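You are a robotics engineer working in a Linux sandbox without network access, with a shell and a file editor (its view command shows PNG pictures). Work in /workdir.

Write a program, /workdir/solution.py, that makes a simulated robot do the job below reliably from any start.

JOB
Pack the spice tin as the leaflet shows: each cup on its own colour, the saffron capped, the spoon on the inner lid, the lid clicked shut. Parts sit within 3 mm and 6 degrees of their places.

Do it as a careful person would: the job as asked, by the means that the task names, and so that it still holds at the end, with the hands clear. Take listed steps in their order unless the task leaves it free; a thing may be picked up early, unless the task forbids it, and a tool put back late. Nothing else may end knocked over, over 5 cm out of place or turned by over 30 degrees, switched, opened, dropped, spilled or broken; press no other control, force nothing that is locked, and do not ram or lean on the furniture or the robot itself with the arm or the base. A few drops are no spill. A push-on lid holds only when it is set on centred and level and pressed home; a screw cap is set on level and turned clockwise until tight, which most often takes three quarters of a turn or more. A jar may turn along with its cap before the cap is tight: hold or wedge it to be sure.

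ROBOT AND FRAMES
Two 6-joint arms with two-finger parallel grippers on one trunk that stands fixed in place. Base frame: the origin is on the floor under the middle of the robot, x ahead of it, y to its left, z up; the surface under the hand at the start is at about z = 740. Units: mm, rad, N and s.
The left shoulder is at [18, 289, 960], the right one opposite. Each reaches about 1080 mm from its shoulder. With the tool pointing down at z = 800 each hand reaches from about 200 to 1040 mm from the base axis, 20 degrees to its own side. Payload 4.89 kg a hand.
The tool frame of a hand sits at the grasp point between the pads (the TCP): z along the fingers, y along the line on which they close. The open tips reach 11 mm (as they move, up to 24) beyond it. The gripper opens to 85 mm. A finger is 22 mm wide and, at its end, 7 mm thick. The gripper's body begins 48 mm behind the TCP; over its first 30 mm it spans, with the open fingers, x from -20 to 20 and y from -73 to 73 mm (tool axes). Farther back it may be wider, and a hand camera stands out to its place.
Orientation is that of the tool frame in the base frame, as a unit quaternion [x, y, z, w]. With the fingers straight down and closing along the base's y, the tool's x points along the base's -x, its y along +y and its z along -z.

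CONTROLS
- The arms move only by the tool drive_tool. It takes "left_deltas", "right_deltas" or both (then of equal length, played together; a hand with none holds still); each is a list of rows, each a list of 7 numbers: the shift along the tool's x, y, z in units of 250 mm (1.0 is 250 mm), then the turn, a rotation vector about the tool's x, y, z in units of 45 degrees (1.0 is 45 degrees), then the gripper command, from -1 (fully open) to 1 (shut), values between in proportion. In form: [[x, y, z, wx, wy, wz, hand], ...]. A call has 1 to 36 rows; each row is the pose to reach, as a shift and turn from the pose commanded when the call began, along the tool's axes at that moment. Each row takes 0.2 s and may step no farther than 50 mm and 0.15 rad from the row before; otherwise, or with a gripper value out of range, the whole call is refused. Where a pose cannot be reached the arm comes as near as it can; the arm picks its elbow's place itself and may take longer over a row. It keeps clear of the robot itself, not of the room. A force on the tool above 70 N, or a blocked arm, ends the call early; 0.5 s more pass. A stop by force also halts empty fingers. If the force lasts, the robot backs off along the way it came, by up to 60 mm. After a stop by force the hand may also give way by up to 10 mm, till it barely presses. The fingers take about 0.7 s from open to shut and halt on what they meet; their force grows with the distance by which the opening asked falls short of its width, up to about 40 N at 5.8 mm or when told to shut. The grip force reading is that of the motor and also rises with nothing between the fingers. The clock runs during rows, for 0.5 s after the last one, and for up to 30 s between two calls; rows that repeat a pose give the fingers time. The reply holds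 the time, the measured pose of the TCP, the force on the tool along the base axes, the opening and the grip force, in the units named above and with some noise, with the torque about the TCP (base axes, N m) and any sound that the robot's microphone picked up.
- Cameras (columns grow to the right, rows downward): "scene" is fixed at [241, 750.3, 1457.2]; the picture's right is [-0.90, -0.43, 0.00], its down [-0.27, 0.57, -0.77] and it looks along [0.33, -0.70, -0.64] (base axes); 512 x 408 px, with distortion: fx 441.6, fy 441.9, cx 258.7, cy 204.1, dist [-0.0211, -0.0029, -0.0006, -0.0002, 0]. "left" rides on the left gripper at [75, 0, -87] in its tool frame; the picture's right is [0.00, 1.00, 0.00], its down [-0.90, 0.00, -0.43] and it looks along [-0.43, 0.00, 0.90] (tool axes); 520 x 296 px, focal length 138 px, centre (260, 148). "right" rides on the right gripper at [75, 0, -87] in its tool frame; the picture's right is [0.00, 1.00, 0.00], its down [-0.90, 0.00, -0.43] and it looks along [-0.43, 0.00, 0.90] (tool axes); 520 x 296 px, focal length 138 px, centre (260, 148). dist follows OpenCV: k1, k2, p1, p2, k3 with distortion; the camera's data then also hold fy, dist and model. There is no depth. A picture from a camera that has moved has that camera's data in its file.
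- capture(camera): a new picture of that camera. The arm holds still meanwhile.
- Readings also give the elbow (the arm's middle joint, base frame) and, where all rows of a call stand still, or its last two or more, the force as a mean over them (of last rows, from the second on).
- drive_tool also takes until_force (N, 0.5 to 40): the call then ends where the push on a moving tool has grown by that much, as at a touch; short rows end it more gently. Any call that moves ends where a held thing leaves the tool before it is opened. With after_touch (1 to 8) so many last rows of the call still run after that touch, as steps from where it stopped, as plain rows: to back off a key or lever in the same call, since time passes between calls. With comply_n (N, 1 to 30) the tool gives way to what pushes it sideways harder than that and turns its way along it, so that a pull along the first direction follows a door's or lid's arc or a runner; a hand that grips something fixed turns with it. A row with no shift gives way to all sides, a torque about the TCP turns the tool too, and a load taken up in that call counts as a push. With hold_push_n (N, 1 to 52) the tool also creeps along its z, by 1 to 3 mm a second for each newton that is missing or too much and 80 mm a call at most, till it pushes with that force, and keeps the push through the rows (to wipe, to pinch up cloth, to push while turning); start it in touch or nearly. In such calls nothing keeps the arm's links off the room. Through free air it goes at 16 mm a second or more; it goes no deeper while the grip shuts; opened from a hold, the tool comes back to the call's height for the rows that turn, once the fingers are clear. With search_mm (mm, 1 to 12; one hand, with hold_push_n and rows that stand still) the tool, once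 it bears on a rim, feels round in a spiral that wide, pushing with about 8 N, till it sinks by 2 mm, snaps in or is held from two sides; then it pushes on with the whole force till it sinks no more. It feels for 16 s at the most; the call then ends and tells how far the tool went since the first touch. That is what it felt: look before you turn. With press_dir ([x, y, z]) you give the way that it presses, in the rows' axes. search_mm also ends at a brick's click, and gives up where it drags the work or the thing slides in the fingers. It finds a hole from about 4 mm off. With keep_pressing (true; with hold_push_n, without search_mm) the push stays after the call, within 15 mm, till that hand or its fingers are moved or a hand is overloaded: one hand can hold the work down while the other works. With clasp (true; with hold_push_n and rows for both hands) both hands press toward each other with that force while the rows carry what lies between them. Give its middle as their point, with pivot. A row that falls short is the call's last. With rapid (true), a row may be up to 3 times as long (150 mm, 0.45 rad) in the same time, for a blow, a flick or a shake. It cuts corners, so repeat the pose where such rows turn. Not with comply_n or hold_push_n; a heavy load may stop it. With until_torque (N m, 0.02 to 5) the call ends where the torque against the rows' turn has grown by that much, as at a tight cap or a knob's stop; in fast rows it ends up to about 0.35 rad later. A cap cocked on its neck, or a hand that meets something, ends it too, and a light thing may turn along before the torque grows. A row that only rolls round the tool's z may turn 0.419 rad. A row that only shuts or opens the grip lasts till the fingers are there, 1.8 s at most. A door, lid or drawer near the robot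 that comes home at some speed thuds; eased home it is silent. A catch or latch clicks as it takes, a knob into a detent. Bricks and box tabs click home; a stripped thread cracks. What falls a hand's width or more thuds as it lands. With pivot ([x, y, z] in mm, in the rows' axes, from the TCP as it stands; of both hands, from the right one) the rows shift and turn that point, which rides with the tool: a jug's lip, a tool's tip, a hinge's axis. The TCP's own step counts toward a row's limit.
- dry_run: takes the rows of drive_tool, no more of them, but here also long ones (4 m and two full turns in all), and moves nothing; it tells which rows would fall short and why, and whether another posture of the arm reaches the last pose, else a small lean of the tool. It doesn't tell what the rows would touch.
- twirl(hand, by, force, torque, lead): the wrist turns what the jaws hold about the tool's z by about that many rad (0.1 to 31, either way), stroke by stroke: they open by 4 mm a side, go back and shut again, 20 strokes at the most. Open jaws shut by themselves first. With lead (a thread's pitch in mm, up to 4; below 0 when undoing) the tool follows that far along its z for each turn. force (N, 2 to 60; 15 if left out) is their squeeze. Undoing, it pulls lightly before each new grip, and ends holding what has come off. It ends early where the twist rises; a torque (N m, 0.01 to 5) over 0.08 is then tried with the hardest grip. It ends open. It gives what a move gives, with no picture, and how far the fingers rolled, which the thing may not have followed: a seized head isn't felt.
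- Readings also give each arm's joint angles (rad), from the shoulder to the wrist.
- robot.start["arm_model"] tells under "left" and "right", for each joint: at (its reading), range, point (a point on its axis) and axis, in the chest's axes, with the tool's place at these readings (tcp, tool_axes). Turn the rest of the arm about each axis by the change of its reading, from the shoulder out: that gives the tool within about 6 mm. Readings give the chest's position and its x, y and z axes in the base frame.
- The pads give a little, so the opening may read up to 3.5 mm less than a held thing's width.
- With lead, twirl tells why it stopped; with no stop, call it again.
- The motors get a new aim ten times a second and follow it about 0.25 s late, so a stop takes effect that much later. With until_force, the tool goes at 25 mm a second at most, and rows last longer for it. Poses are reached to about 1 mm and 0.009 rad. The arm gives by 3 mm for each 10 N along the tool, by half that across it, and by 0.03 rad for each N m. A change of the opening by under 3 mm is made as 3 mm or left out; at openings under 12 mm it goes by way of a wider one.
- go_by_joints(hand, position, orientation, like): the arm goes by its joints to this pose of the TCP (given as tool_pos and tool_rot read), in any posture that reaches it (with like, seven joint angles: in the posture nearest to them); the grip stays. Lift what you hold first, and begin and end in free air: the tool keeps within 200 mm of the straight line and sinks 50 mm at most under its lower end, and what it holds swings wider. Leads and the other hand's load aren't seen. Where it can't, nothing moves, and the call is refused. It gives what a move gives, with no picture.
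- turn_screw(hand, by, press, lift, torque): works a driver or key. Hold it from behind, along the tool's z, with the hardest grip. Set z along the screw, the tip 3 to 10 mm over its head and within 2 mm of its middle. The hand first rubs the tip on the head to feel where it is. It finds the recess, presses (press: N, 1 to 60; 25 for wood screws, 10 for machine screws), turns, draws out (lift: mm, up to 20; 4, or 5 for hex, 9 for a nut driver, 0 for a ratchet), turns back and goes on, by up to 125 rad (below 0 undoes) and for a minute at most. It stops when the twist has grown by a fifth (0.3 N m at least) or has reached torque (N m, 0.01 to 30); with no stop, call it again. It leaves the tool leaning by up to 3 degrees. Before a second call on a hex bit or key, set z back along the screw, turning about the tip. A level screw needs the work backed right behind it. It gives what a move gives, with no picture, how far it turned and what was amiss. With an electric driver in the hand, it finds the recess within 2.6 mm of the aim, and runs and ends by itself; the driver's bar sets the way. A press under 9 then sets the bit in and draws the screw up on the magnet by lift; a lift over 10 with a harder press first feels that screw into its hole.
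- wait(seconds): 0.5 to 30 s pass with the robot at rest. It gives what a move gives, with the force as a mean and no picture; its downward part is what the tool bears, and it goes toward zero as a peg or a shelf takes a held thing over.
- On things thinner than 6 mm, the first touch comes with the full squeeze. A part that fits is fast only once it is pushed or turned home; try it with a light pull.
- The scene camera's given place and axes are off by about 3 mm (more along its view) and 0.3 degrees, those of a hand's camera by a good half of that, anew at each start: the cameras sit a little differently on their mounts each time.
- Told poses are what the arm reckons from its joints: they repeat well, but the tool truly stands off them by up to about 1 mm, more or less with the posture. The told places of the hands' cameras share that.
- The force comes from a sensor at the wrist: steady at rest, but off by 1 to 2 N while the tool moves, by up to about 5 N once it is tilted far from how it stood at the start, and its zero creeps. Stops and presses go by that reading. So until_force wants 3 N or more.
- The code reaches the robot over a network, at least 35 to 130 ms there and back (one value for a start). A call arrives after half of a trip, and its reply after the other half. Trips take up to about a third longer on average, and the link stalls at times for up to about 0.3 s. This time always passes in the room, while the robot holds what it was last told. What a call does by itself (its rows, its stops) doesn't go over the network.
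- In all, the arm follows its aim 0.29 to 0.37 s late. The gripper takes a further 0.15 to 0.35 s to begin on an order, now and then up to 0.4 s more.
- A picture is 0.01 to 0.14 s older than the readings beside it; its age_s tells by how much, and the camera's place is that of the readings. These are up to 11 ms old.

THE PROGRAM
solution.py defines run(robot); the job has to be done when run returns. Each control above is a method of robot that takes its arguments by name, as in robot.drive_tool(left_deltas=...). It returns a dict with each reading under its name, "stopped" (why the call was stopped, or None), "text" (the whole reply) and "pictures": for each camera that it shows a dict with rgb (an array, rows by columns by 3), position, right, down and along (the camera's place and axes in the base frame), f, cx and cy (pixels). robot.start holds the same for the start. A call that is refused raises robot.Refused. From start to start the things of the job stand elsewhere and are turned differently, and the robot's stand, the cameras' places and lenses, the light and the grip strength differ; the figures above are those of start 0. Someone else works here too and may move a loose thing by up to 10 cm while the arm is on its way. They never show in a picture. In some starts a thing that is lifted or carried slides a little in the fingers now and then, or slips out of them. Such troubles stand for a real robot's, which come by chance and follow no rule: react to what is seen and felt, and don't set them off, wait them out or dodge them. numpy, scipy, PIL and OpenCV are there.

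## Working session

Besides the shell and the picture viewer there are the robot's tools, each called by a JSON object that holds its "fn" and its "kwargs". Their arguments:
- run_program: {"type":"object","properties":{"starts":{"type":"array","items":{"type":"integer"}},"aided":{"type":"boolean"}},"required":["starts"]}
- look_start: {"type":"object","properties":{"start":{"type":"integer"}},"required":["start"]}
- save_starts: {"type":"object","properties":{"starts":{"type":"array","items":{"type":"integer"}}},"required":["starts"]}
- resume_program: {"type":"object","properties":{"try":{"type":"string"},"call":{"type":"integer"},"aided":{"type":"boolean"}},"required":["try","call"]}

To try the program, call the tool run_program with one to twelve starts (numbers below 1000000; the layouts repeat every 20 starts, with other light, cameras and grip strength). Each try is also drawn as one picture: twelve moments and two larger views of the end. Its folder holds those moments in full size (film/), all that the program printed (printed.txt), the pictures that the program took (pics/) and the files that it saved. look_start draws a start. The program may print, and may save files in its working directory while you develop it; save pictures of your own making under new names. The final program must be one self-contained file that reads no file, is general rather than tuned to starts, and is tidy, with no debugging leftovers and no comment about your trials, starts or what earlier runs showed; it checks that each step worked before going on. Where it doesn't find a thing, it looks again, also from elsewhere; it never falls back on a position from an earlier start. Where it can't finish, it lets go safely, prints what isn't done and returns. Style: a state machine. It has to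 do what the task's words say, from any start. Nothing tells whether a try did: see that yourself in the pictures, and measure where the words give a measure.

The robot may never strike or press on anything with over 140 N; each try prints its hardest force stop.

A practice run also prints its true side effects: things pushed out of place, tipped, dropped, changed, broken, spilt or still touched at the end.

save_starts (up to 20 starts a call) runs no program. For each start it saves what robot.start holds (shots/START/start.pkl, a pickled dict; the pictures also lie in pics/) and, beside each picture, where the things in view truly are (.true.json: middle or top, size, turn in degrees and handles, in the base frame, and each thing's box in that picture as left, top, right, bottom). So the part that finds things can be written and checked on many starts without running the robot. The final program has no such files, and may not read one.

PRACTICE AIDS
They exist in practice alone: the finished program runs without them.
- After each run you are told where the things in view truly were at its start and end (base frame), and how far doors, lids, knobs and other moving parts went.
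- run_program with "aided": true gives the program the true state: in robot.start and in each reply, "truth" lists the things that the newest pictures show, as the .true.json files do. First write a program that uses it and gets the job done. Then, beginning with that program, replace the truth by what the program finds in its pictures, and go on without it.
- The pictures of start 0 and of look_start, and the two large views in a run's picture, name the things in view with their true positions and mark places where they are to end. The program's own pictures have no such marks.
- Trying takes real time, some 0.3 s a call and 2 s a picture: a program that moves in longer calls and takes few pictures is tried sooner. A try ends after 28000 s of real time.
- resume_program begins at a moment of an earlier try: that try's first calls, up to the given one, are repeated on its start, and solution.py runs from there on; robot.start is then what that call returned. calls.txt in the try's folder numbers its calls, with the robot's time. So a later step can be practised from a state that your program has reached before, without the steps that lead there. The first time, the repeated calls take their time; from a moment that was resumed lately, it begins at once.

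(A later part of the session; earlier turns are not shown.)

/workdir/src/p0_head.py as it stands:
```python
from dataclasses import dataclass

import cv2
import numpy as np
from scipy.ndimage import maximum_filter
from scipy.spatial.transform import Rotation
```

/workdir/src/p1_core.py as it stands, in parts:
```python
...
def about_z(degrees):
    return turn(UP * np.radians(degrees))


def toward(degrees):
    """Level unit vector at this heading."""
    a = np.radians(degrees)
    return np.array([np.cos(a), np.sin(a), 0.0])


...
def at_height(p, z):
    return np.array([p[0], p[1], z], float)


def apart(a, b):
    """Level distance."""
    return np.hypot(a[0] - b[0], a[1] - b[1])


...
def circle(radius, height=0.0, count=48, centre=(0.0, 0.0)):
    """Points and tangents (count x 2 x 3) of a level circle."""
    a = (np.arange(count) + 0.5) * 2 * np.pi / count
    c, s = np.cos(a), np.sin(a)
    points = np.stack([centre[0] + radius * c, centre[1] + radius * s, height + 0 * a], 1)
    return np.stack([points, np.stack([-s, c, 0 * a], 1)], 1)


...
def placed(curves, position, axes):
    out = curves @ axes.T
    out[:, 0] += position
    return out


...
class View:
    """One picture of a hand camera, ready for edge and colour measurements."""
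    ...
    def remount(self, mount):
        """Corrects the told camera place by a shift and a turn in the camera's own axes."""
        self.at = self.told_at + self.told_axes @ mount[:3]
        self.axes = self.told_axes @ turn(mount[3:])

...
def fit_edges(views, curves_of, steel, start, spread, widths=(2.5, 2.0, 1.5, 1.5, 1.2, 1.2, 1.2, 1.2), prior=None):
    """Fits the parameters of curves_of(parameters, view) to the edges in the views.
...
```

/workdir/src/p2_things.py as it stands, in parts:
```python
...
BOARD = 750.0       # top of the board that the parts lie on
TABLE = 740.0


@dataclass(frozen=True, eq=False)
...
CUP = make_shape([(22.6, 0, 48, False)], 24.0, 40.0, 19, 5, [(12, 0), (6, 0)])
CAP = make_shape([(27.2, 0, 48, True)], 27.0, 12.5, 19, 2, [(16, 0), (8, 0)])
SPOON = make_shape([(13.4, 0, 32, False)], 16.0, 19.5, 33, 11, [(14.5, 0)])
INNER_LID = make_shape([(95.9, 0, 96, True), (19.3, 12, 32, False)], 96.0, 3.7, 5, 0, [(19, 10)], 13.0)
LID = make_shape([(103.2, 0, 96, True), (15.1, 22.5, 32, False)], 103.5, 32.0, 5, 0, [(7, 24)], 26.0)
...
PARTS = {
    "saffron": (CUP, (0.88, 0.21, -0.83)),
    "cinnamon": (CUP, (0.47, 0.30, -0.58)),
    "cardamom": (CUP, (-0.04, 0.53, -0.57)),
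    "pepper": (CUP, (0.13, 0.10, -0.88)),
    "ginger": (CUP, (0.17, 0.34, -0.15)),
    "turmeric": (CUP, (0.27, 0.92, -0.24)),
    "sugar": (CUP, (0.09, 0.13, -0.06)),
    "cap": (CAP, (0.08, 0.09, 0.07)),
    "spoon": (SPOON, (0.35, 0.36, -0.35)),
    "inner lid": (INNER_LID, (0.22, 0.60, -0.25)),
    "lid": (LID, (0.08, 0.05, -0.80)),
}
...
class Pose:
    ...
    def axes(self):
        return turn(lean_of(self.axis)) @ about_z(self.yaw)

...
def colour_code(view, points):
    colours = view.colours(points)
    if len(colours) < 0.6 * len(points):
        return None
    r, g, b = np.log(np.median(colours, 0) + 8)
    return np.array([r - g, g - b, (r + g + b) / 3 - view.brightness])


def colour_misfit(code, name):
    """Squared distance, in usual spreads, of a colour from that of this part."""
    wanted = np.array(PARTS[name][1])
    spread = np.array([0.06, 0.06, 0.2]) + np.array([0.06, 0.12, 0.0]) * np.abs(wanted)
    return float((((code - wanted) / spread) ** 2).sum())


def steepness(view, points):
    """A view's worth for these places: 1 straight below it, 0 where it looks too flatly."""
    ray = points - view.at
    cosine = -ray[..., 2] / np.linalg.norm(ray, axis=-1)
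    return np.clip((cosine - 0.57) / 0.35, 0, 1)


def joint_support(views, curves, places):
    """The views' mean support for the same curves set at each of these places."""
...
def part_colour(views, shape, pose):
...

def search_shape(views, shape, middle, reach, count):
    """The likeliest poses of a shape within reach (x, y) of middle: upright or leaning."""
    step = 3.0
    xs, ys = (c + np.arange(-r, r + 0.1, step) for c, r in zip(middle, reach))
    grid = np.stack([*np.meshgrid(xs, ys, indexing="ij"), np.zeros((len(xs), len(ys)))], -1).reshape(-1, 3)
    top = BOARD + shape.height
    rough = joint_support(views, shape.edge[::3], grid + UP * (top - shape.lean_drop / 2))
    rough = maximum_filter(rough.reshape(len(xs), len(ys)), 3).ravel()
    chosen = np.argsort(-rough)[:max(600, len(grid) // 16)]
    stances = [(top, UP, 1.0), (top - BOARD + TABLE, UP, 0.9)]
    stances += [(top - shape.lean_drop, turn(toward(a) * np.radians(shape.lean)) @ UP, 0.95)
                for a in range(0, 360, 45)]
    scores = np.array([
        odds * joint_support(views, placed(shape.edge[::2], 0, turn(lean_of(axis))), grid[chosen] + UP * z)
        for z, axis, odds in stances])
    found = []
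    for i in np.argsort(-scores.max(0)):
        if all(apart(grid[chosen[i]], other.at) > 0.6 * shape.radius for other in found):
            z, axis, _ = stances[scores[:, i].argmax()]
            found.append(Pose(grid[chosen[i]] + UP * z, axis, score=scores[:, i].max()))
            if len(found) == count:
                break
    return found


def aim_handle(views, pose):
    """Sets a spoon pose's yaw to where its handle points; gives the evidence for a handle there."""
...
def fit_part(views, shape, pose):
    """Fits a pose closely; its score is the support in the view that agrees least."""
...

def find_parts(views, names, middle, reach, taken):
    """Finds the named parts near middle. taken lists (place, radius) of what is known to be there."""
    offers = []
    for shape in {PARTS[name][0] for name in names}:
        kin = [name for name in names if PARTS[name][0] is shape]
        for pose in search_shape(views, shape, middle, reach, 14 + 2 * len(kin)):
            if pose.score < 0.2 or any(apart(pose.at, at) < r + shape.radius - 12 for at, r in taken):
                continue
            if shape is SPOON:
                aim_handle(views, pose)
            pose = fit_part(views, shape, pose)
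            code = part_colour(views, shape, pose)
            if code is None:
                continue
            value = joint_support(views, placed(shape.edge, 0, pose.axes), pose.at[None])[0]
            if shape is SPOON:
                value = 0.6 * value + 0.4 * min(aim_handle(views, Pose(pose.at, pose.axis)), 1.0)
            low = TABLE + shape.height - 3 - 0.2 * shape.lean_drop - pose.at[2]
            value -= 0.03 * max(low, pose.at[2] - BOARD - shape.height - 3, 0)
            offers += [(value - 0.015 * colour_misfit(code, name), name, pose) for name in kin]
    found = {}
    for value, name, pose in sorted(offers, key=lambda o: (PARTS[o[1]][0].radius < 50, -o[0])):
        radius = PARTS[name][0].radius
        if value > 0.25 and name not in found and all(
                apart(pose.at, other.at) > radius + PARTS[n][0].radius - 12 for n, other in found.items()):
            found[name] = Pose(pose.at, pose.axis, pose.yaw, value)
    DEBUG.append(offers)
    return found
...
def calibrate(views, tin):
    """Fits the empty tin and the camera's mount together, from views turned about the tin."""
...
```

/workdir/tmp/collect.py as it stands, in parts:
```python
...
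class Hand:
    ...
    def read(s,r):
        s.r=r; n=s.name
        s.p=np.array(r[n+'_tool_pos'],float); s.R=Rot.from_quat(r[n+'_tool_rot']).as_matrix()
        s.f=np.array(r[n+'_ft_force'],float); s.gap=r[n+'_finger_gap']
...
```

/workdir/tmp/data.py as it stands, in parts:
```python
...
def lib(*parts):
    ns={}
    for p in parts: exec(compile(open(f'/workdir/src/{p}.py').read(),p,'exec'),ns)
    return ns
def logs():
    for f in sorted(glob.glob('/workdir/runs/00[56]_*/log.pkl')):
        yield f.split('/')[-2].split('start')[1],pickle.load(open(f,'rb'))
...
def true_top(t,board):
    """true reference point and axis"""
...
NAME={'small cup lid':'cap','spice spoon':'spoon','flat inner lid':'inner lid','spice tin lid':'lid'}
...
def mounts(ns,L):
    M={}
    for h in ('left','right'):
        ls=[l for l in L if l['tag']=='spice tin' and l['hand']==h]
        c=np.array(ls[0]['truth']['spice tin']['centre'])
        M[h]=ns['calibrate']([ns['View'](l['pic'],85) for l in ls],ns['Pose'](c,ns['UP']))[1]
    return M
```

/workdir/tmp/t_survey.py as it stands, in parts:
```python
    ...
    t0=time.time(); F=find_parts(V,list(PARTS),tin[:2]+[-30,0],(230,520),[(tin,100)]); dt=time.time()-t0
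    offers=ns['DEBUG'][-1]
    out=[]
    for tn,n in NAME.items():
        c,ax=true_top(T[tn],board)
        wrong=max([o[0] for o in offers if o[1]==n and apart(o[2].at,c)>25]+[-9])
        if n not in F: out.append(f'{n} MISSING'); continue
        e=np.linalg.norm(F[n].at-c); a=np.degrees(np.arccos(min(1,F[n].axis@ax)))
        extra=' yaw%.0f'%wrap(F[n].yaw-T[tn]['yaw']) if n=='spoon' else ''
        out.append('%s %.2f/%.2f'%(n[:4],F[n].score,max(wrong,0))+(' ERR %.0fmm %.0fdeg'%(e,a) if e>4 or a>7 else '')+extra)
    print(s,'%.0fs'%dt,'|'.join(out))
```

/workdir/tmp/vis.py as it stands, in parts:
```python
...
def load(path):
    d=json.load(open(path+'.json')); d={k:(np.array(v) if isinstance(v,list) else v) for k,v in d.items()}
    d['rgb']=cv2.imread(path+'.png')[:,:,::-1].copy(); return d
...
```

View /workdir/start0/pics/000_scene.png

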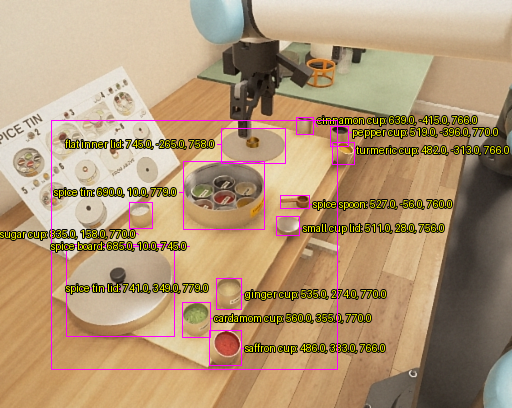

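```bash
cd /workdir && cat > tmp/t_col.py <<'E'
import sys,time; sys.path.insert(0,'tmp')
from data import *
ns=lib('p0_head','p1_core','p2_things'); globals().update(ns)
np.set_printoptions(precision=2,suppress=True,linewidth=200)
C={}
for s,L in logs():
    M=mounts(ns,L)
    ls=[l for l in L if l['tag']=='survey']; T=ls[0]['truth']; board=np.array(T['spice board']['centre']); tin=np.array(T['spice tin']['centre'])
    V=[View(l['pic'],85,M[l['hand']]) for l in ls]
    med=[np.log(np.median(v.rgb[v.clear>0],0)+8) for v in V]
    print(s,np.array([[m[0]-m[1],m[1]-m[2],m.mean()] for m in med])[[0,1,2,4,5,6]].ravel())
    for tn,n in NAME.items():
        c,ax=true_top(T[tn],board)
        code=part_colour(V,PARTS[n][0],Pose(c,ax))
        hl=[l for l in L if l['tag']==tn]
        c2,ax2=true_top(hl[-1]['truth'][tn],board)
        code2=part_colour([View(l['pic'],85,M[l['hand']]) for l in hl],PARTS[n][0],Pose(c2,ax2))
        C.setdefault(n,[]).append((code,code2))
for n in C:
    a=np.array([c[0] for c in C[n]]); b=np.array([c[1] for c in C[n] if c[1] is not None])
    print(n,PARTS[n][1],'survey',a.mean(0),a.std(0),'hover',b.mean(0),b.std(0))
for n in ('ginger','sugar','cap','pepper'):
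    print(n); print(np.array([c[0] for c in C[n]]).T)
E
timeout 550 python3 tmp/t_col.py
```

```text
20 [0.16 0.27 5.06 0.12 0.19 5.21 0.15 0.19 5.09 0.16 0.27 5.09 0.18 0.24 5.18 0.16 0.22 5.27]
31 [0.16 0.31 5.09 0.16 0.26 5.12 0.17 0.25 5.12 0.15 0.28 5.21 0.18 0.24 5.25 0.17 0.26 5.27]
1 [0.11 0.23 5.19 0.11 0.2  5.21 0.13 0.19 5.18 0.13 0.23 5.22 0.12 0.21 5.21 0.14 0.2  5.23]
14 [0.15 0.25 5.2  0.14 0.22 5.25 0.14 0.22 5.27 0.12 0.25 5.36 0.14 0.23 5.33 0.14 0.24 5.29]
16 [0.14 0.26 5.02 0.13 0.23 5.24 0.15 0.22 5.19 0.14 0.28 5.26 0.15 0.25 5.18 0.17 0.26 5.21]
17 [0.13 0.25 5.25 0.12 0.21 5.28 0.14 0.21 5.26 0.11 0.27 5.04 0.11 0.24 5.03 0.13 0.21 5.15]
18 [0.18 0.29 5.28 0.18 0.26 5.29 0.2  0.28 5.17 0.17 0.29 5.12 0.19 0.26 5.19 0.22 0.28 5.23]
19 [0.19 0.33 5.15 0.18 0.29 5.21 0.2  0.29 5.17 0.17 0.3  5.19 0.16 0.25 5.25 0.19 0.26 5.15]
22 [0.17 0.27 5.29 0.14 0.24 5.37 0.16 0.3  5.21 0.16 0.3  5.23 0.19 0.29 5.2  0.2  0.28 5.19]
25 [0.15 0.27 5.18 0.13 0.23 5.22 0.16 0.2  5.26 0.11 0.24 5.13 0.1  0.19 5.26 0.13 0.18 5.13]
3 [0.15 0.31 5.37 0.08 0.26 5.43 0.19 0.28 5.35 0.08 0.28 5.42 0.17 0.25 5.3  0.14 0.25 5.39]
32 [0.17 0.28 5.26 0.17 0.25 5.25 0.18 0.27 5.25 0.19 0.27 5.19 0.21 0.27 5.21 0.22 0.27 5.26]
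8 [0.14 0.28 5.25 0.13 0.23 5.26 0.14 0.23 5.33 0.12 0.26 5.27 0.14 0.23 5.31 0.16 0.22 5.38]
9 [0.16 0.27 5.28 0.14 0.23 5.29 0.16 0.23 5.26 0.13 0.24 5.17 0.15 0.21 5.21 0.17 0.2  5.14]
cap (0.08, 0.09, 0.07) survey [0.1  0.12 0.06] [0.03 0.03 0.04] hover [0.07 0.08 0.08] [0.03 0.03 0.06]
spoon (0.35, 0.36, -0.35) survey [ 0.32  0.35 -0.29] [0.05 0.06 0.11] hover [ 0.35  0.37 -0.35] [0.05 0.05 0.15]
inner lid (0.22, 0.6, -0.25) survey [ 0.28  0.59 -0.42] [0.03 0.09 0.08] hover [ 0.21  0.48 -0.24] [0.03 0.06 0.05]
lid (0.08, 0.05, -0.8) survey [ 0.13  0.12 -0.87] [0.04 0.03 0.05] hover [ 0.11  0.1  -0.78] [0.03 0.03 0.04]
saffron (0.88, 0.21, -0.83) survey [ 0.87  0.22 -0.69] [0.03 0.03 0.11] hover [ 0.9   0.22 -0.86] [0.05 0.03 0.09]
cinnamon (0.47, 0.3, -0.58) survey [ 0.47  0.31 -0.54] [0.02 0.02 0.07] hover [ 0.47  0.31 -0.56] [0.02 0.02 0.05]
cardamom (-0.04, 0.53, -0.57) survey [-0.04  0.52 -0.41] [0.03 0.02 0.09] hover [-0.04  0.53 -0.56] [0.03 0.03 0.06]
pepper (0.13, 0.1, -0.88) survey [ 0.13  0.1  -0.77] [0.03 0.02 0.03] hover [ 0.13  0.1  -0.84] [0.03 0.03 0.11]
ginger (0.17, 0.34, -0.15) survey [ 0.14  0.32 -0.02] [0.03 0.04 0.05] hover [ 0.18  0.35 -0.14] [0.03 0.03 0.05]
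turmeric (0.27, 0.92, -0.24) survey [ 0.23  0.84 -0.17] [0.05 0.12 0.06] hover [ 0.27  0.95 -0.22] [0.06 0.1  0.06]
sugar (0.09, 0.13, -0.06) survey [0.08 0.11 0.04] [0.03 0.03 0.06] hover [ 0.09  0.13 -0.05] [0.04 0.03 0.06]
ginger
[[ 0.14  0.16  0.08  0.15  0.13  0.13  0.12  0.16  0.19  0.12  0.2   0.15  0.07  0.13]
 [ 0.32  0.37  0.28  0.33  0.33  0.31  0.28  0.37  0.36  0.32  0.38  0.33  0.24  0.31]
 [-0.04 -0.07 -0.01 -0.09 -0.04 -0.05  0.04 -0.01 -0.08 -0.02 -0.06 -0.02  0.12 -0.  ]]
sugar
[[ 0.1   0.1   0.    0.06  0.04  0.05  0.08  0.1   0.09  0.04  0.14  0.09  0.08  0.08]
 [ 0.11  0.15  0.05  0.11  0.08  0.1   0.12  0.16  0.13  0.09  0.16  0.12  0.13  0.12]
 [-0.06 -0.09  0.13  0.01  0.09  0.    0.13 -0.02  0.06  0.11  0.04  0.06  0.01  0.04]]
cap
[[0.05 0.12 0.09 0.09 0.13 0.07 0.13 0.07 0.12 0.05 0.12 0.08 0.1  0.11]
 [0.04 0.14 0.11 0.13 0.16 0.12 0.16 0.08 0.15 0.08 0.14 0.08 0.12 0.11]
 [0.15 0.03 0.01 0.05 0.01 0.03 0.05 0.13 0.06 0.07 0.05 0.12 0.05 0.03]]
pepper
[[ 0.14  0.14  0.11  0.14  0.13  0.1   0.16  0.12  0.12  0.07  0.17  0.16  0.13  0.12]
 [ 0.09  0.11  0.07  0.11  0.1   0.08  0.12  0.13  0.12  0.05  0.12  0.11  0.1   0.08]
 [-0.77 -0.79 -0.77 -0.77 -0.79 -0.83 -0.76 -0.82 -0.75 -0.81 -0.76 -0.72 -0.74 -0.75]]
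```

```bash
cd /workdir && ls shots/0 shots/0/pics 2>/dev/null | head -20; cat > tmp/reach.py <<'E'
import json,glob,numpy as np,sys
sys.path.insert(0,'tmp')
from data import *
SH={"cardamom": 0, "cinnamon": 60, "sugar": 120, "turmeric": 180, "ginger": 240, "pepper": 300}
for s in range(20):
    T={}
    for f in glob.glob(f'shots/{s}/**/*.true.json',recursive=True):
        d=json.load(open(f)); d=d if isinstance(d,list) else d.get('things',d)
        for t in d: T[t['name']]=t
    tin=np.array(T['spice tin']['centre'][:2]); out=[]
    for tn,n in NAME.items():
        if tn not in T: out.append(n+'?'); continue
        c=np.array(T[tn]['centre'][:2]); g=tin+(63.5*np.array([np.cos(np.radians(SH[n])),np.sin(np.radians(SH[n]))]) if n in SH else 0)
        r=min(max(np.hypot(*(c-b)),np.hypot(*(g-b))) for b in (np.array([60,420]),np.array([60,-420])))
        if r>850: out.append('%s %.0f'%(n,r))
    print(s,tin,out)
E
python3 tmp/reach.py
cat > tmp/t_seat.py <<'E'
import sys,time; sys.path.insert(0,'tmp')
from data import *
ns=lib('p0_head','p1_core','p2_things'); globals().update(ns)
np.set_printoptions(precision=2,suppress=True,linewidth=200)
C={}
for s,L in logs():
  for h in ('left','right'):
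    ls=[l for l in L if l['tag']=='spice tin' and l['hand']==h]
    V=[View(l['pic'],85) for l in ls]
    tin,m=calibrate(V,Pose(np.array(ls[0]['truth']['spice tin']['centre']),UP))
    for n,o in SEATS.items():
        pts=np.concatenate([circle(r,TIN_FLOOR+1,12,o) for r in (10,17)])
        pts=placed(pts,at_height(tin.at,0),tin.axes)[:,0]
        cs=[colour_code(v,pts) for v in V]; cs=[c for c in cs if c is not None]
        C.setdefault(n,[]).append(np.median(cs,0))
for n in C: print(n,np.mean(C[n],0),np.std(C[n],0))
import cv2
cv2.imwrite('tmp/a.png',cv2.resize(np.vstack([l['pic']['rgb'] for l in ls[1::2]])[...,::-1],None,fx=2,fy=2,interpolation=cv2.INTER_CUBIC))
E
python3 tmp/t_seat.py
```

```text
shots/0:
pics
start.pkl

shots/0/pics:
000_left.json
000_left.png
000_left.true.json
000_right.json
000_right.png
000_right.true.json
000_scene.json
000_scene.png
000_scene.true.json
0 [690.  10.] []
1 [690.  10.] []
2 [690.  60.] []
3 [690. -40.] []
4 [540.  60.] []
5 [690. -40.] []
6 [690. 110.] ['cap 864']
7 [590. -40.] []
8 [640. -90.] []
9 [540. 110.] []
10 [690. -40.] []
11 [590. -40.] []
12 [640. 110.] []
13 [540.  10.] []
14 [740. -90.] ['cardamom 902', 'sugar 899']
15 [690. 110.] ['cap 864']
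16 [690.  60.] ['cinnamon 851']
17 [590.  60.] []
18 [690. -40.] []
19 [540. -40.] []
saffron [ 0.66  0.18 -0.61] [0.08 0.05 0.17]
cardamom [-0.02  0.44 -0.43] [0.03 0.04 0.08]
cinnamon [ 0.33  0.25 -0.69] [0.06 0.05 0.26]
sugar [0.07 0.1  0.03] [0.03 0.03 0.11]
turmeric [ 0.24  0.57 -0.29] [0.06 0.08 0.17]
ginger [ 0.16  0.31 -0.27] [0.04 0.03 0.18]
pepper [ 0.16  0.18 -1.16] [0.04 0.03 0.15]
```

View /workdir/tmp/a.png

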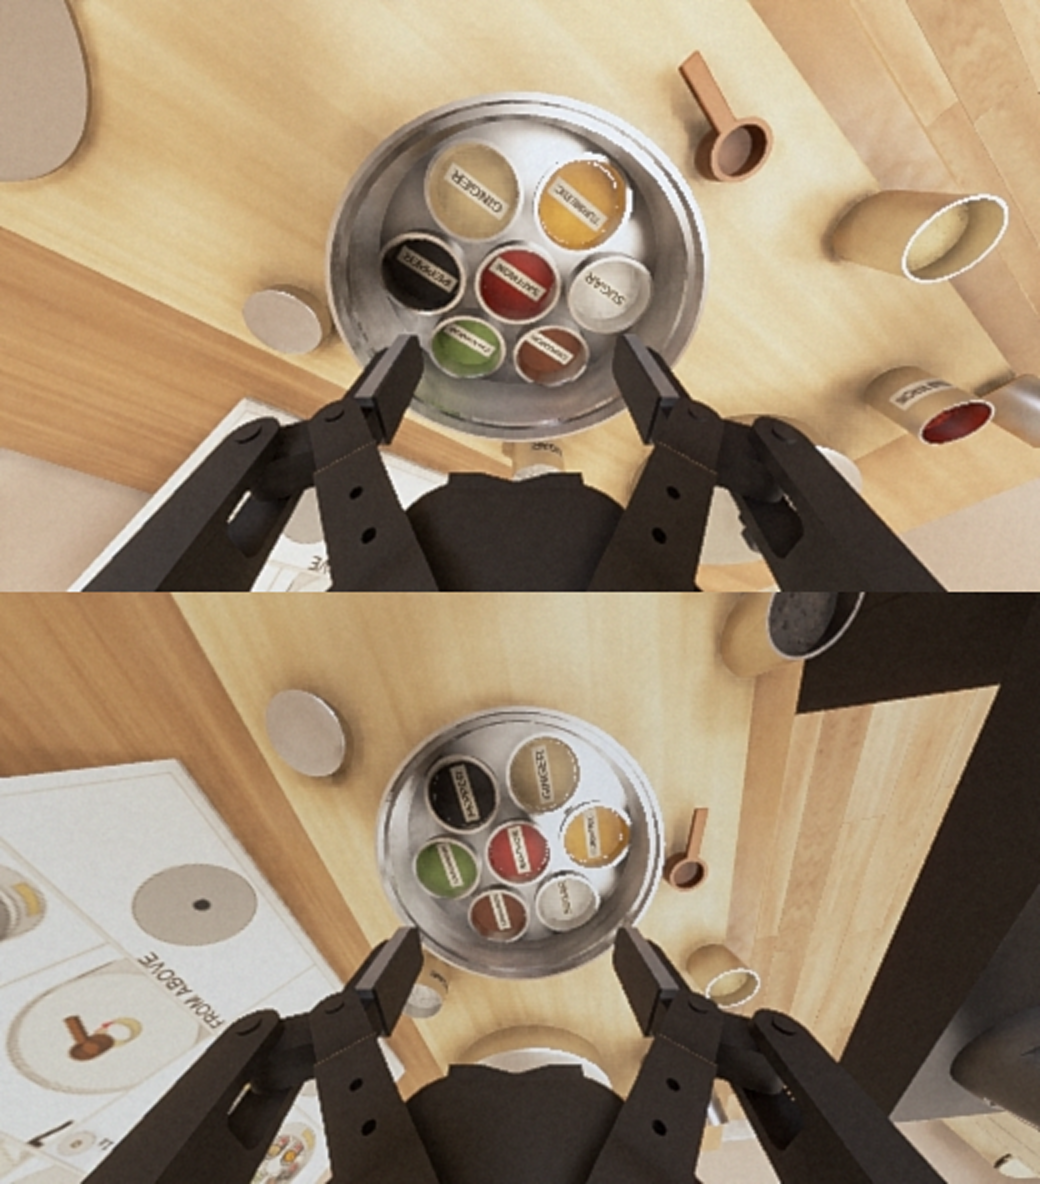

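```bash
cd /workdir && python3 - <<'E'
s=open('src/p2_things.py').read()
a=s.index('def find_parts'); 
s=s[:a]+'''def rate_part(views, shape, pose):
    """How sure it is that this shape lies there, on the board or the table; about 0.5 to 0.9 if so."""
    value = joint_support(views, placed(shape.edge, 0, pose.axes), pose.at[None])[0]
    if shape is SPOON:
        value = 0.6 * value + 0.4 * min(aim_handle(views, Pose(pose.at, pose.axis)), 1.0)
    too_low = TABLE + shape.height - 3 - 0.2 * shape.lean_drop - pose.at[2]
    return value - 0.03 * max(too_low, pose.at[2] - BOARD - shape.height - 3, 0)


def find_parts(views, names, middle, reach, taken):
    """Finds the named parts near middle. taken lists (place, radius) of what is known to be there."""
    found, taken = {}, list(taken)
    for shapes in ((LID,), (INNER_LID,), (CUP, CAP, SPOON)):
        wanted = [name for name in names if PARTS[name][0] in shapes]
        offers = []
        for shape in {PARTS[name][0] for name in wanted}:
            kin = [name for name in wanted if PARTS[name][0] is shape]
            for pose in search_shape(views, shape, middle, reach, 10 + 2 * len(kin), taken):
                if shape is SPOON:
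                    aim_handle(views, pose)
                pose = fit_part(views, shape, pose)
                code = part_colour(views, shape, pose)
                if code is not None:
                    value = rate_part(views, shape, pose)
                    offers += [(value - 0.02 * colour_misfit(code, name), name, pose) for name in kin]
        # Offers at one spot compete; each name gets the spot that suits all names best.
        spots, best = [], {}
        for value, name, pose in sorted(offers, key=lambda offer: -offer[0]):
            if value > SURE_ENOUGH:
                spot = next((i for i, at in enumerate(spots) if apart(at, pose.at) < 32), len(spots))
                spots += [pose.at] * (spot == len(spots))
                best.setdefault((wanted.index(name), spot), Pose(pose.at, pose.axis, pose.yaw, value))
        gain = np.zeros((len(wanted), len(spots)))
        for pair, pose in best.items():
            gain[pair] = pose.score
        for pair in zip(*linear_sum_assignment(-gain)):
            if pair in best:
                name = wanted[pair[0]]
                found[name] = best[pair]
                taken.append((best[pair].at, PARTS[name][0].radius))
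    return found


# ------------------------------------------------------------------ the tin

TIN_RADIUS, TIN_TOP, TIN_FLOOR, TIN_LEDGE = 100.0, BOARD + 58, BOARD + 4, BOARD + 50
SEAT_TOP, SEAT_PITCH = BOARD + 19, 63.5
# The outer seats: their headings from the tin's back, and all seats' colours, coded as in PARTS.
SEAT_HEADINGS = {"cardamom": 0, "cinnamon": 60, "sugar": 120, "turmeric": 180, "ginger": 240, "pepper": 300}
SEAT_COLOURS = {
    "saffron": (0.66, 0.18, -0.61), "cardamom": (-0.02, 0.44, -0.43), "cinnamon": (0.33, 0.25, -0.69),
    "sugar": (0.07, 0.10, 0.03), "turmeric": (0.24, 0.57, -0.29), "ginger": (0.16, 0.31, -0.27),
    "pepper": (0.16, 0.18, -1.16),
}
SEATS = {"saffron": np.zeros(3), **{name: SEAT_PITCH * toward(a) for name, a in SEAT_HEADINGS.items()}}
TIN_RIM = circle(99.7, 0, 160)


def tin_edges(empty_seats):
    """The curves that pictures show of the tin, from the middle of its rim, and which are steel."""
    edge = np.concatenate([TIN_RIM] + [circle(26.3, SEAT_TOP - TIN_TOP, 32, SEATS[name]) for name in empty_seats])
    return edge, np.arange(len(edge)) < len(TIN_RIM)


def search_rims(views, middle, reach, count):
    """The likeliest places of the tin's rim within reach of middle."""
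    span = np.arange(-reach, reach + 0.1, 3.0)
    grid = np.stack(np.meshgrid(middle[0] + span, middle[1] + span, [TIN_TOP]), -1).reshape(-1, 3)
    support = joint_support(views, TIN_RIM[::4], grid)
    found = []
    for i in np.argsort(-support)[:2000]:
        if len(found) < count and all(apart(grid[i], at) > 15 for at in found):
            found.append(grid[i])
    return found


def seat_misfit(view, tin):
    """How far the colours in the seats are from those of the empty tin; under 4 where they are its own."""
    misfits = []
    for name, seat in SEATS.items():
        patch = np.concatenate([circle(r, TIN_FLOOR + 1 - TIN_TOP, 12, seat) for r in (10, 17)])
        code = colour_code(view, placed(patch, tin.at, tin.axes)[:, 0])
        if code is not None:
            misfits.append(min((((code - SEAT_COLOURS[name]) / (0.1, 0.1, 0.3)) ** 2).sum(), 25))
    return np.mean(misfits) if len(misfits) >= 5 else 25.0


def find_empty_tin(view, middle):
    """The empty tin, known by its rim and its coloured seats, or None."""
    edge, _ = tin_edges(SEATS)
    offers = []
    for at in search_rims([view], middle, 330, 8):
        for yaw in range(-180, 180, 4):
            tin = Pose(at, UP, yaw)
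            misfit = seat_misfit(view, tin)
            if misfit < 5:
                tin.score = view.support(placed(edge, at, tin.axes))[0] - 0.03 * misfit
                offers.append(tin)
    return max(offers, key=lambda tin: tin.score, default=None)


def calibrate(views, tin):
    """Fits the empty tin and the camera's mount together, from views turned about the tin."""
    edge, steel = tin_edges(SEATS)

    def curves_of(x, view):
        view.remount(x[3:])
        return placed(edge, at_height(x, TIN_TOP), about_z(x[2]))

    x = fit_edges(views, curves_of, steel, [*tin.at[:2], tin.yaw] + [0] * 6,
                  [4, 4, 4] + [2] * 3 + [0.004] * 3, widths=(4, 4, 3, 3, 2, 2, 1.5, 1.5, 1.2, 1.2, 1.2))
    score = min(float(view.support(curves_of(x, view))[0]) for view in views)
    return Pose(at_height(x, TIN_TOP), UP, x[2], score), x[3:]


def fit_tin(views, tin, empty_seats, turned=0.5):
    """Fits the tin from a pose near its own; turned is by how many degrees that may be off."""
    edge, steel = tin_edges(empty_seats)

    def curves_of(x, _):
        return placed(edge, at_height(x, TIN_TOP), about_z(x[2]))

    x = fit_edges(views, curves_of, steel, [*tin.at[:2], tin.yaw], [2, 2, turned])
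    score = min(float(view.support(curves_of(x, view)[steel])[0]) for view in views)
    return Pose(at_height(x, TIN_TOP), UP, x[2], score)
'''
s=s.replace('''def search_shape(views, shape, middle, reach, count):
    """The likeliest poses of a shape within reach (x, y) of middle: upright or leaning."""''','''def search_shape(views, shape, middle, reach, count, taken):
    """The likeliest poses of a shape, upright or leaning, within reach (x, y) of middle."""''')
s=s.replace('''    chosen = np.argsort(-rough)''','''    for at, radius in taken:
        rough[apart(grid.T, at) < radius + shape.radius - 12] = -1
    chosen = np.argsort(-rough)''')
s=s.replace('''    for i in np.argsort(-scores.max(0)):
        if all(apart(grid[chosen[i]], other.at) > 0.6 * shape.radius for other in found):
            z, axis, _ = stances[scores[:, i].argmax()]
            found.append(Pose(grid[chosen[i]] + UP * z, axis, score=scores[:, i].max()))
            if len(found) == count:
                break
    return found''','''    scores[:, rough[chosen] < 0] = 0
    for i in np.argsort(-scores.max(0)):
        if len(found) == count or scores[:, i].max() < 0.2:
            break
        if all(apart(grid[chosen[i]], other.at) > 0.6 * shape.radius for other in found):
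            z, axis, _ = stances[scores[:, i].argmax()]
            found.append(Pose(grid[chosen[i]] + UP * z, axis, score=scores[:, i].max()))
    return found''')
s=s.replace('''TABLE = 740.0
''','''TABLE = 740.0
SURE_ENOUGH = 0.25  # the least rating at which a part counts as seen
''')
s=s.replace('"ginger": (CUP, (0.17, 0.34, -0.15))','"ginger": (CUP, (0.16, 0.33, -0.10))').replace('"sugar": (CUP, (0.09, 0.13, -0.06))','"sugar": (CUP, (0.08, 0.12, -0.02))')
s=s.replace('(INNER_LID, (0.22, 0.60, -0.25))','(INNER_LID, (0.24, 0.54, -0.32))').replace('(LID, (0.08, 0.05, -0.80))','(LID, (0.12, 0.11, -0.82))')
open('src/p2_things.py','w').write(s)
h=open('src/p0_head.py').read().replace('from scipy.spatial','from scipy.optimize import linear_sum_assignment\nfrom scipy.spatial')
open('src/p0_head.py','w').write(h)
t=open('tmp/t_survey.py').read()
t=t.replace("    offers=ns['DEBUG'][-1]\n","").replace("        wrong=max([o[0] for o in offers if o[1]==n and apart(o[2].at,c)>25]+[-9])\n","").replace("'%s %.2f/%.2f'%(n[:4],F[n].score,max(wrong,0))","'%s %.2f'%(n[:4],F[n].score)")
open('tmp/t_survey.py','w').write(t)
E
cat > tmp/t_tin.py <<'E'
import sys,time,json; sys.path.insert(0,'tmp')
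from data import *
ns=lib('p0_head','p1_core','p2_things'); globals().update(ns)
np.set_printoptions(precision=1,suppress=True,linewidth=200)
for s in range(20):
    S=pickle.load(open(f'shots/{s}/start.pkl','rb')); T={}
    for f in glob.glob(f'shots/{s}/pics/*.true.json'):
        d=json.load(open(f)); d=d if isinstance(d,list) else d.get('things',d)
        for t in d: T[t['name']]=t
    c=np.array(T['spice tin']['centre']); out=[]
    for h in ('left','right'):
        v=View(S['pictures'][h],85); t0=time.time(); tin=find_empty_tin(v,v.tool_at+[80,0,0])
        out.append('None st%.2f'%steepness(v,c) if tin is None else '%s yaw %d sc %.2f mis %.1f %.1fs'%((tin.at-c)[:2],tin.yaw,tin.score,seat_misfit(v,tin),time.time()-t0))
    print(s,out)
E
python3 tmp/t_tin.py; timeout 400 python3 tmp/t_survey.py
```

```text
0 ['[-0.4  0.9] yaw 0 sc 0.44 mis 3.0 0.8s', '[-3.4 -1.7] yaw 0 sc 0.45 mis 4.9 0.7s']
1 ['[ 2.7 -3.4] yaw 0 sc 0.61 mis 1.9 0.7s', 'None st0.57']
2 ['[-1.9  0.6] yaw 4 sc 0.44 mis 5.0 0.7s', '[ 0.2 -1.3] yaw 4 sc 0.44 mis 4.7 0.7s']
3 ['None st0.39', '[-0.2 -0.4] yaw -12 sc 0.40 mis 4.4 0.7s']
4 ['[ 0.4 -2.2] yaw 0 sc 0.56 mis 1.8 0.7s', 'None st0.23']
5 ['[-1.6  3.1] yaw 0 sc 0.54 mis 3.2 0.8s', 'None st0.35']
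6 ['[-2.9  0.6] yaw 4 sc 0.49 mis 4.5 0.8s', '[-2.7 -2.6] yaw 4 sc 0.50 mis 4.7 0.7s']
7 ['[-1.7  0.7] yaw 0 sc 0.47 mis 4.9 0.7s', 'None st0.66']
8 ['[-0.3 -2.2] yaw 0 sc 0.61 mis 2.0 0.7s', 'None st0.00']
9 ['None st0.23', '[ 0.1 -2.2] yaw 0 sc 0.69 mis 2.6 0.7s']
10 ['[-1.   0.7] yaw 0 sc 0.57 mis 2.7 0.8s', 'None st0.09']
11 ['[1.4 0.4] yaw 0 sc 0.46 mis 3.3 0.8s', 'None st0.80']
12 ['[-2.3  1.5] yaw 0 sc 0.57 mis 3.4 0.8s', 'None st0.45']
13 ['[-0.2 -0.3] yaw 0 sc 0.53 mis 4.0 0.7s', '[ 2.  -0.9] yaw 0 sc 0.67 mis 2.8 0.8s']
14 ['None st0.57', 'None st0.00']
15 ['[-2.9  4.3] yaw 0 sc 0.58 mis 3.3 0.8s', '[14.3 -1.6] yaw 0 sc 0.30 mis 2.1 0.7s']
16 ['[1.1 2.2] yaw 8 sc 0.37 mis 4.8 0.7s', '[-0.1 -1.1] yaw 0 sc 0.60 mis 2.6 0.8s']
17 ['None st0.38', '[-2.8  1.1] yaw 0 sc 0.64 mis 3.4 0.7s']
18 ['[-2.3  6.6] yaw 0 sc 0.61 mis 1.4 0.8s', '[ 1.2 -3.1] yaw 0 sc 0.57 mis 4.2 0.7s']
19 ['None st0.32', '[-2.  -4.1] yaw 0 sc 0.59 mis 2.6 0.8s']
20 4s cap 0.55|spoo 0.83 yaw1|inne 0.55|lid 0.68|saff 0.79 ERR 7mm 2deg|cinn 0.75|card 0.74|pepp 0.85|ging 0.58|turm 0.68|suga 0.47 ERR 4mm 15deg
31 5s cap 0.55|spoo 0.84 ERR 7mm 21deg yaw6|inne 0.65|lid 0.68|saff 0.85|cinn 0.87|card 0.77|pepp 0.89|ging 0.56 ERR 12mm 14deg|turm 0.76|suga 0.57
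1 5s cap 0.51|spoo 0.82 yaw0|inne 0.59|lid 0.71|saff 0.83|cinn 0.89|card 0.79|pepp 0.91|ging 0.64|turm 0.71|suga 0.64
14 5s cap 0.52|spoo 0.87 yaw1|inne 0.50|lid 0.71|saff 0.86|cinn 0.89|card 0.80|pepp 0.89|ging 0.61|turm 0.70|suga 0.61
16 5s cap 0.47|spoo 0.83 ERR 1mm 8deg yaw-0|inne 0.61|lid 0.70|saff 0.89|cinn 0.87|card 0.77|pepp 0.90|ging 0.63|turm 0.72|suga 0.48
17 5s cap 0.50|spoo 0.87 yaw-0|inne 0.57|lid 0.66|saff 0.77 ERR 10mm 2deg|cinn 0.88|card 0.82|pepp 0.88|ging 0.58|turm 0.76|suga 0.45 ERR 3mm 20deg
18 5s cap 0.48|spoo 0.88 ERR 9mm 17deg yaw5|inne 0.54|lid 0.71|saff 0.87|cinn 0.88|card 0.85|pepp 0.87|ging 0.63|turm 0.85|suga 0.63
19 5s cap 0.53|spoo 0.85 yaw0|inne 0.62|lid 0.67|saff 0.87|cinn 0.80|card 0.73|pepp 0.86|ging 0.73|turm 0.80|suga 0.71 ERR 365mm 50deg
22 5s cap 0.47|spoo 0.82 yaw-1|inne 0.54|lid 0.68|saff 0.86|cinn 0.86|card 0.79|pepp 0.88|ging 0.64|turm 0.78|suga 0.48 ERR 5mm 14deg
25 5s cap 0.50|spoo 0.77 yaw-1|inne 0.54|lid 0.74|saff 0.81 ERR 4mm 1deg|cinn 0.88|card 0.85|pepp 0.87|ging 0.57|turm 0.64|suga 0.58
3 5s cap 0.49|spoo 0.87 yaw0|inne 0.52|lid 0.66|saff 0.85|cinn 0.86|card 0.78|pepp 0.89|ging 0.63|turm 0.68|suga 0.53 ERR 7mm 12deg
32 5s cap 0.54|spoo 0.88 yaw-1|inne 0.50|lid 0.73|saff 0.88|cinn 0.86|card 0.77|pepp 0.85|ging 0.71|turm 0.77|suga 0.56
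8 5s cap 0.55|spoo 0.86 yaw0|inne 0.61|lid 0.75|saff 0.83|cinn 0.85|card 0.82|pepp 0.89|ging 0.71|turm 0.73|suga 0.64
9 5s cap 0.55|spoo 0.86 yaw-1|inne 0.60|lid 0.76|saff 0.88|cinn 0.88|card 0.83|pepp 0.88|ging 0.80|turm 0.82|suga 0.63
```

```bash
cd /workdir && python3 - <<'E'
s=open('src/p2_things.py').read()
s=s.replace('''    return value - 0.03 * max(too_low, pose.at[2] - BOARD - shape.height - 3, 0)''','''    too_high = pose.at[2] - BOARD - shape.height - 3
    return value - 0.03 * max(too_low, too_high, pose.tilt - shape.lean - 10, 0)''')
s=s.replace('''        patch = np.concatenate([circle(r, TIN_FLOOR + 1 - TIN_TOP, 12, seat) for r in (10, 17)])
        code = colour_code(view, placed(patch, tin.at, tin.axes)[:, 0])''','''        code = colour_code(view, tin.at + (seat + SEAT_PATCH) @ tin.axes.T)''')
s=s.replace('''TIN_RIM = circle''','''SEAT_PATCH = np.array([(x, y, TIN_FLOOR + 1 - TIN_TOP) for x in (-16, -12, 12, 16) for y in (-8, -3, 3, 8)])
TIN_RIM = circle''')
s=s.replace('if misfit < 5:','if misfit < 8:')
open('src/p2_things.py','w').write(s)
t=open('tmp/t_seat.py').read()
t=t.replace("calibrate(V,Pose(np.array(ls[0]['truth']['spice tin']['centre']),UP))","calibrate(V,Pose(np.array(ls[0]['truth']['spice tin']['centre']),UP))")
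t=t.replace("        pts=np.concatenate([circle(r,TIN_FLOOR+1,12,o) for r in (10,17)])\n        pts=placed(pts,at_height(tin.at,0),tin.axes)[:,0]\n","        pts=tin.at+(o+SEAT_PATCH)@tin.axes.T\n").replace("for v in V]; cs","for v in V[3:]]; cs")
open('tmp/t_seat.py','w').write(t)
E
python3 tmp/t_seat.py; python3 -c "
import pickle
S=pickle.load(open('shots/0/start.pkl','rb')); m=S['arm_model']; print(type(m['left'])); print(str(m['left'])[:900]); print([k for k in S])"
```

```text
saffron [ 0.84  0.18 -0.82] [0.12 0.05 0.23]
cardamom [-0.04  0.53 -0.55] [0.03 0.04 0.12]
cinnamon [ 0.46  0.32 -0.92] [0.04 0.05 0.25]
sugar [0.06 0.09 0.02] [0.03 0.03 0.12]
turmeric [ 0.28  0.63 -0.29] [0.06 0.11 0.12]
ginger [ 0.18  0.33 -0.35] [0.05 0.05 0.24]
pepper [ 0.18  0.16 -1.49] [0.04 0.04 0.14]
<class 'dict'>
{'at': [0.31276, 0.16371, 0.0, 1.57167, 1.7366, 1.57219, 0.31154], 'range': [[-2.96706, 2.96706], [-1.65806, 1.95477], [0.0, 0.0], [0.03491, 2.86234], [-1.15192, 4.76475], [-2.96706, 2.96706], [-3.05433, 3.05433]], 'point': [[60.0, 420.0, 0.0], [17.5, 288.7, 0.0], [17.5, 288.7, 0.0], [123.8, 392.0, 419.3], [491.7, 273.0, 355.0], [452.6, 152.2, 355.0], [547.9, 121.5, 255.1]], 'axis': [[0.0, 0.0, -1.0], [0.3077, 0.9515, 0.0], [0.0, 0.0, 0.0], [0.3077, 0.9515, 0.0], [-0.3077, -0.9515, 0.0], [0.9515, -0.3077, 0.0011], [-0.0015, -0.0009, 1.0]], 'slides': [False, False, False, False, False, False, False], 'tcp': [548.2, 121.6, 113.1], 'tool_axes': [[-1.0, 0.0012, -0.0015], [0.0012, 1.0, 0.0009], [0.0015, 0.0009, -1.0]]}
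['stopped', 'text', 't', 'left_tool_pos', 'left_tool_rot', 'left_ft_force', 'left_wrist_torque', 'left_finger_gap', 'left_grip_force', 'left_joint angles', 'left_elbow', 'right_tool_pos', 'right_tool_rot', 'right_ft_force', 'right_wrist_torque', 'right_finger_gap', 'right_grip_force', 'right_joint angles', 'right_elbow', 'chest position', 'chest axes', 'pictures', 'arm_model']
```

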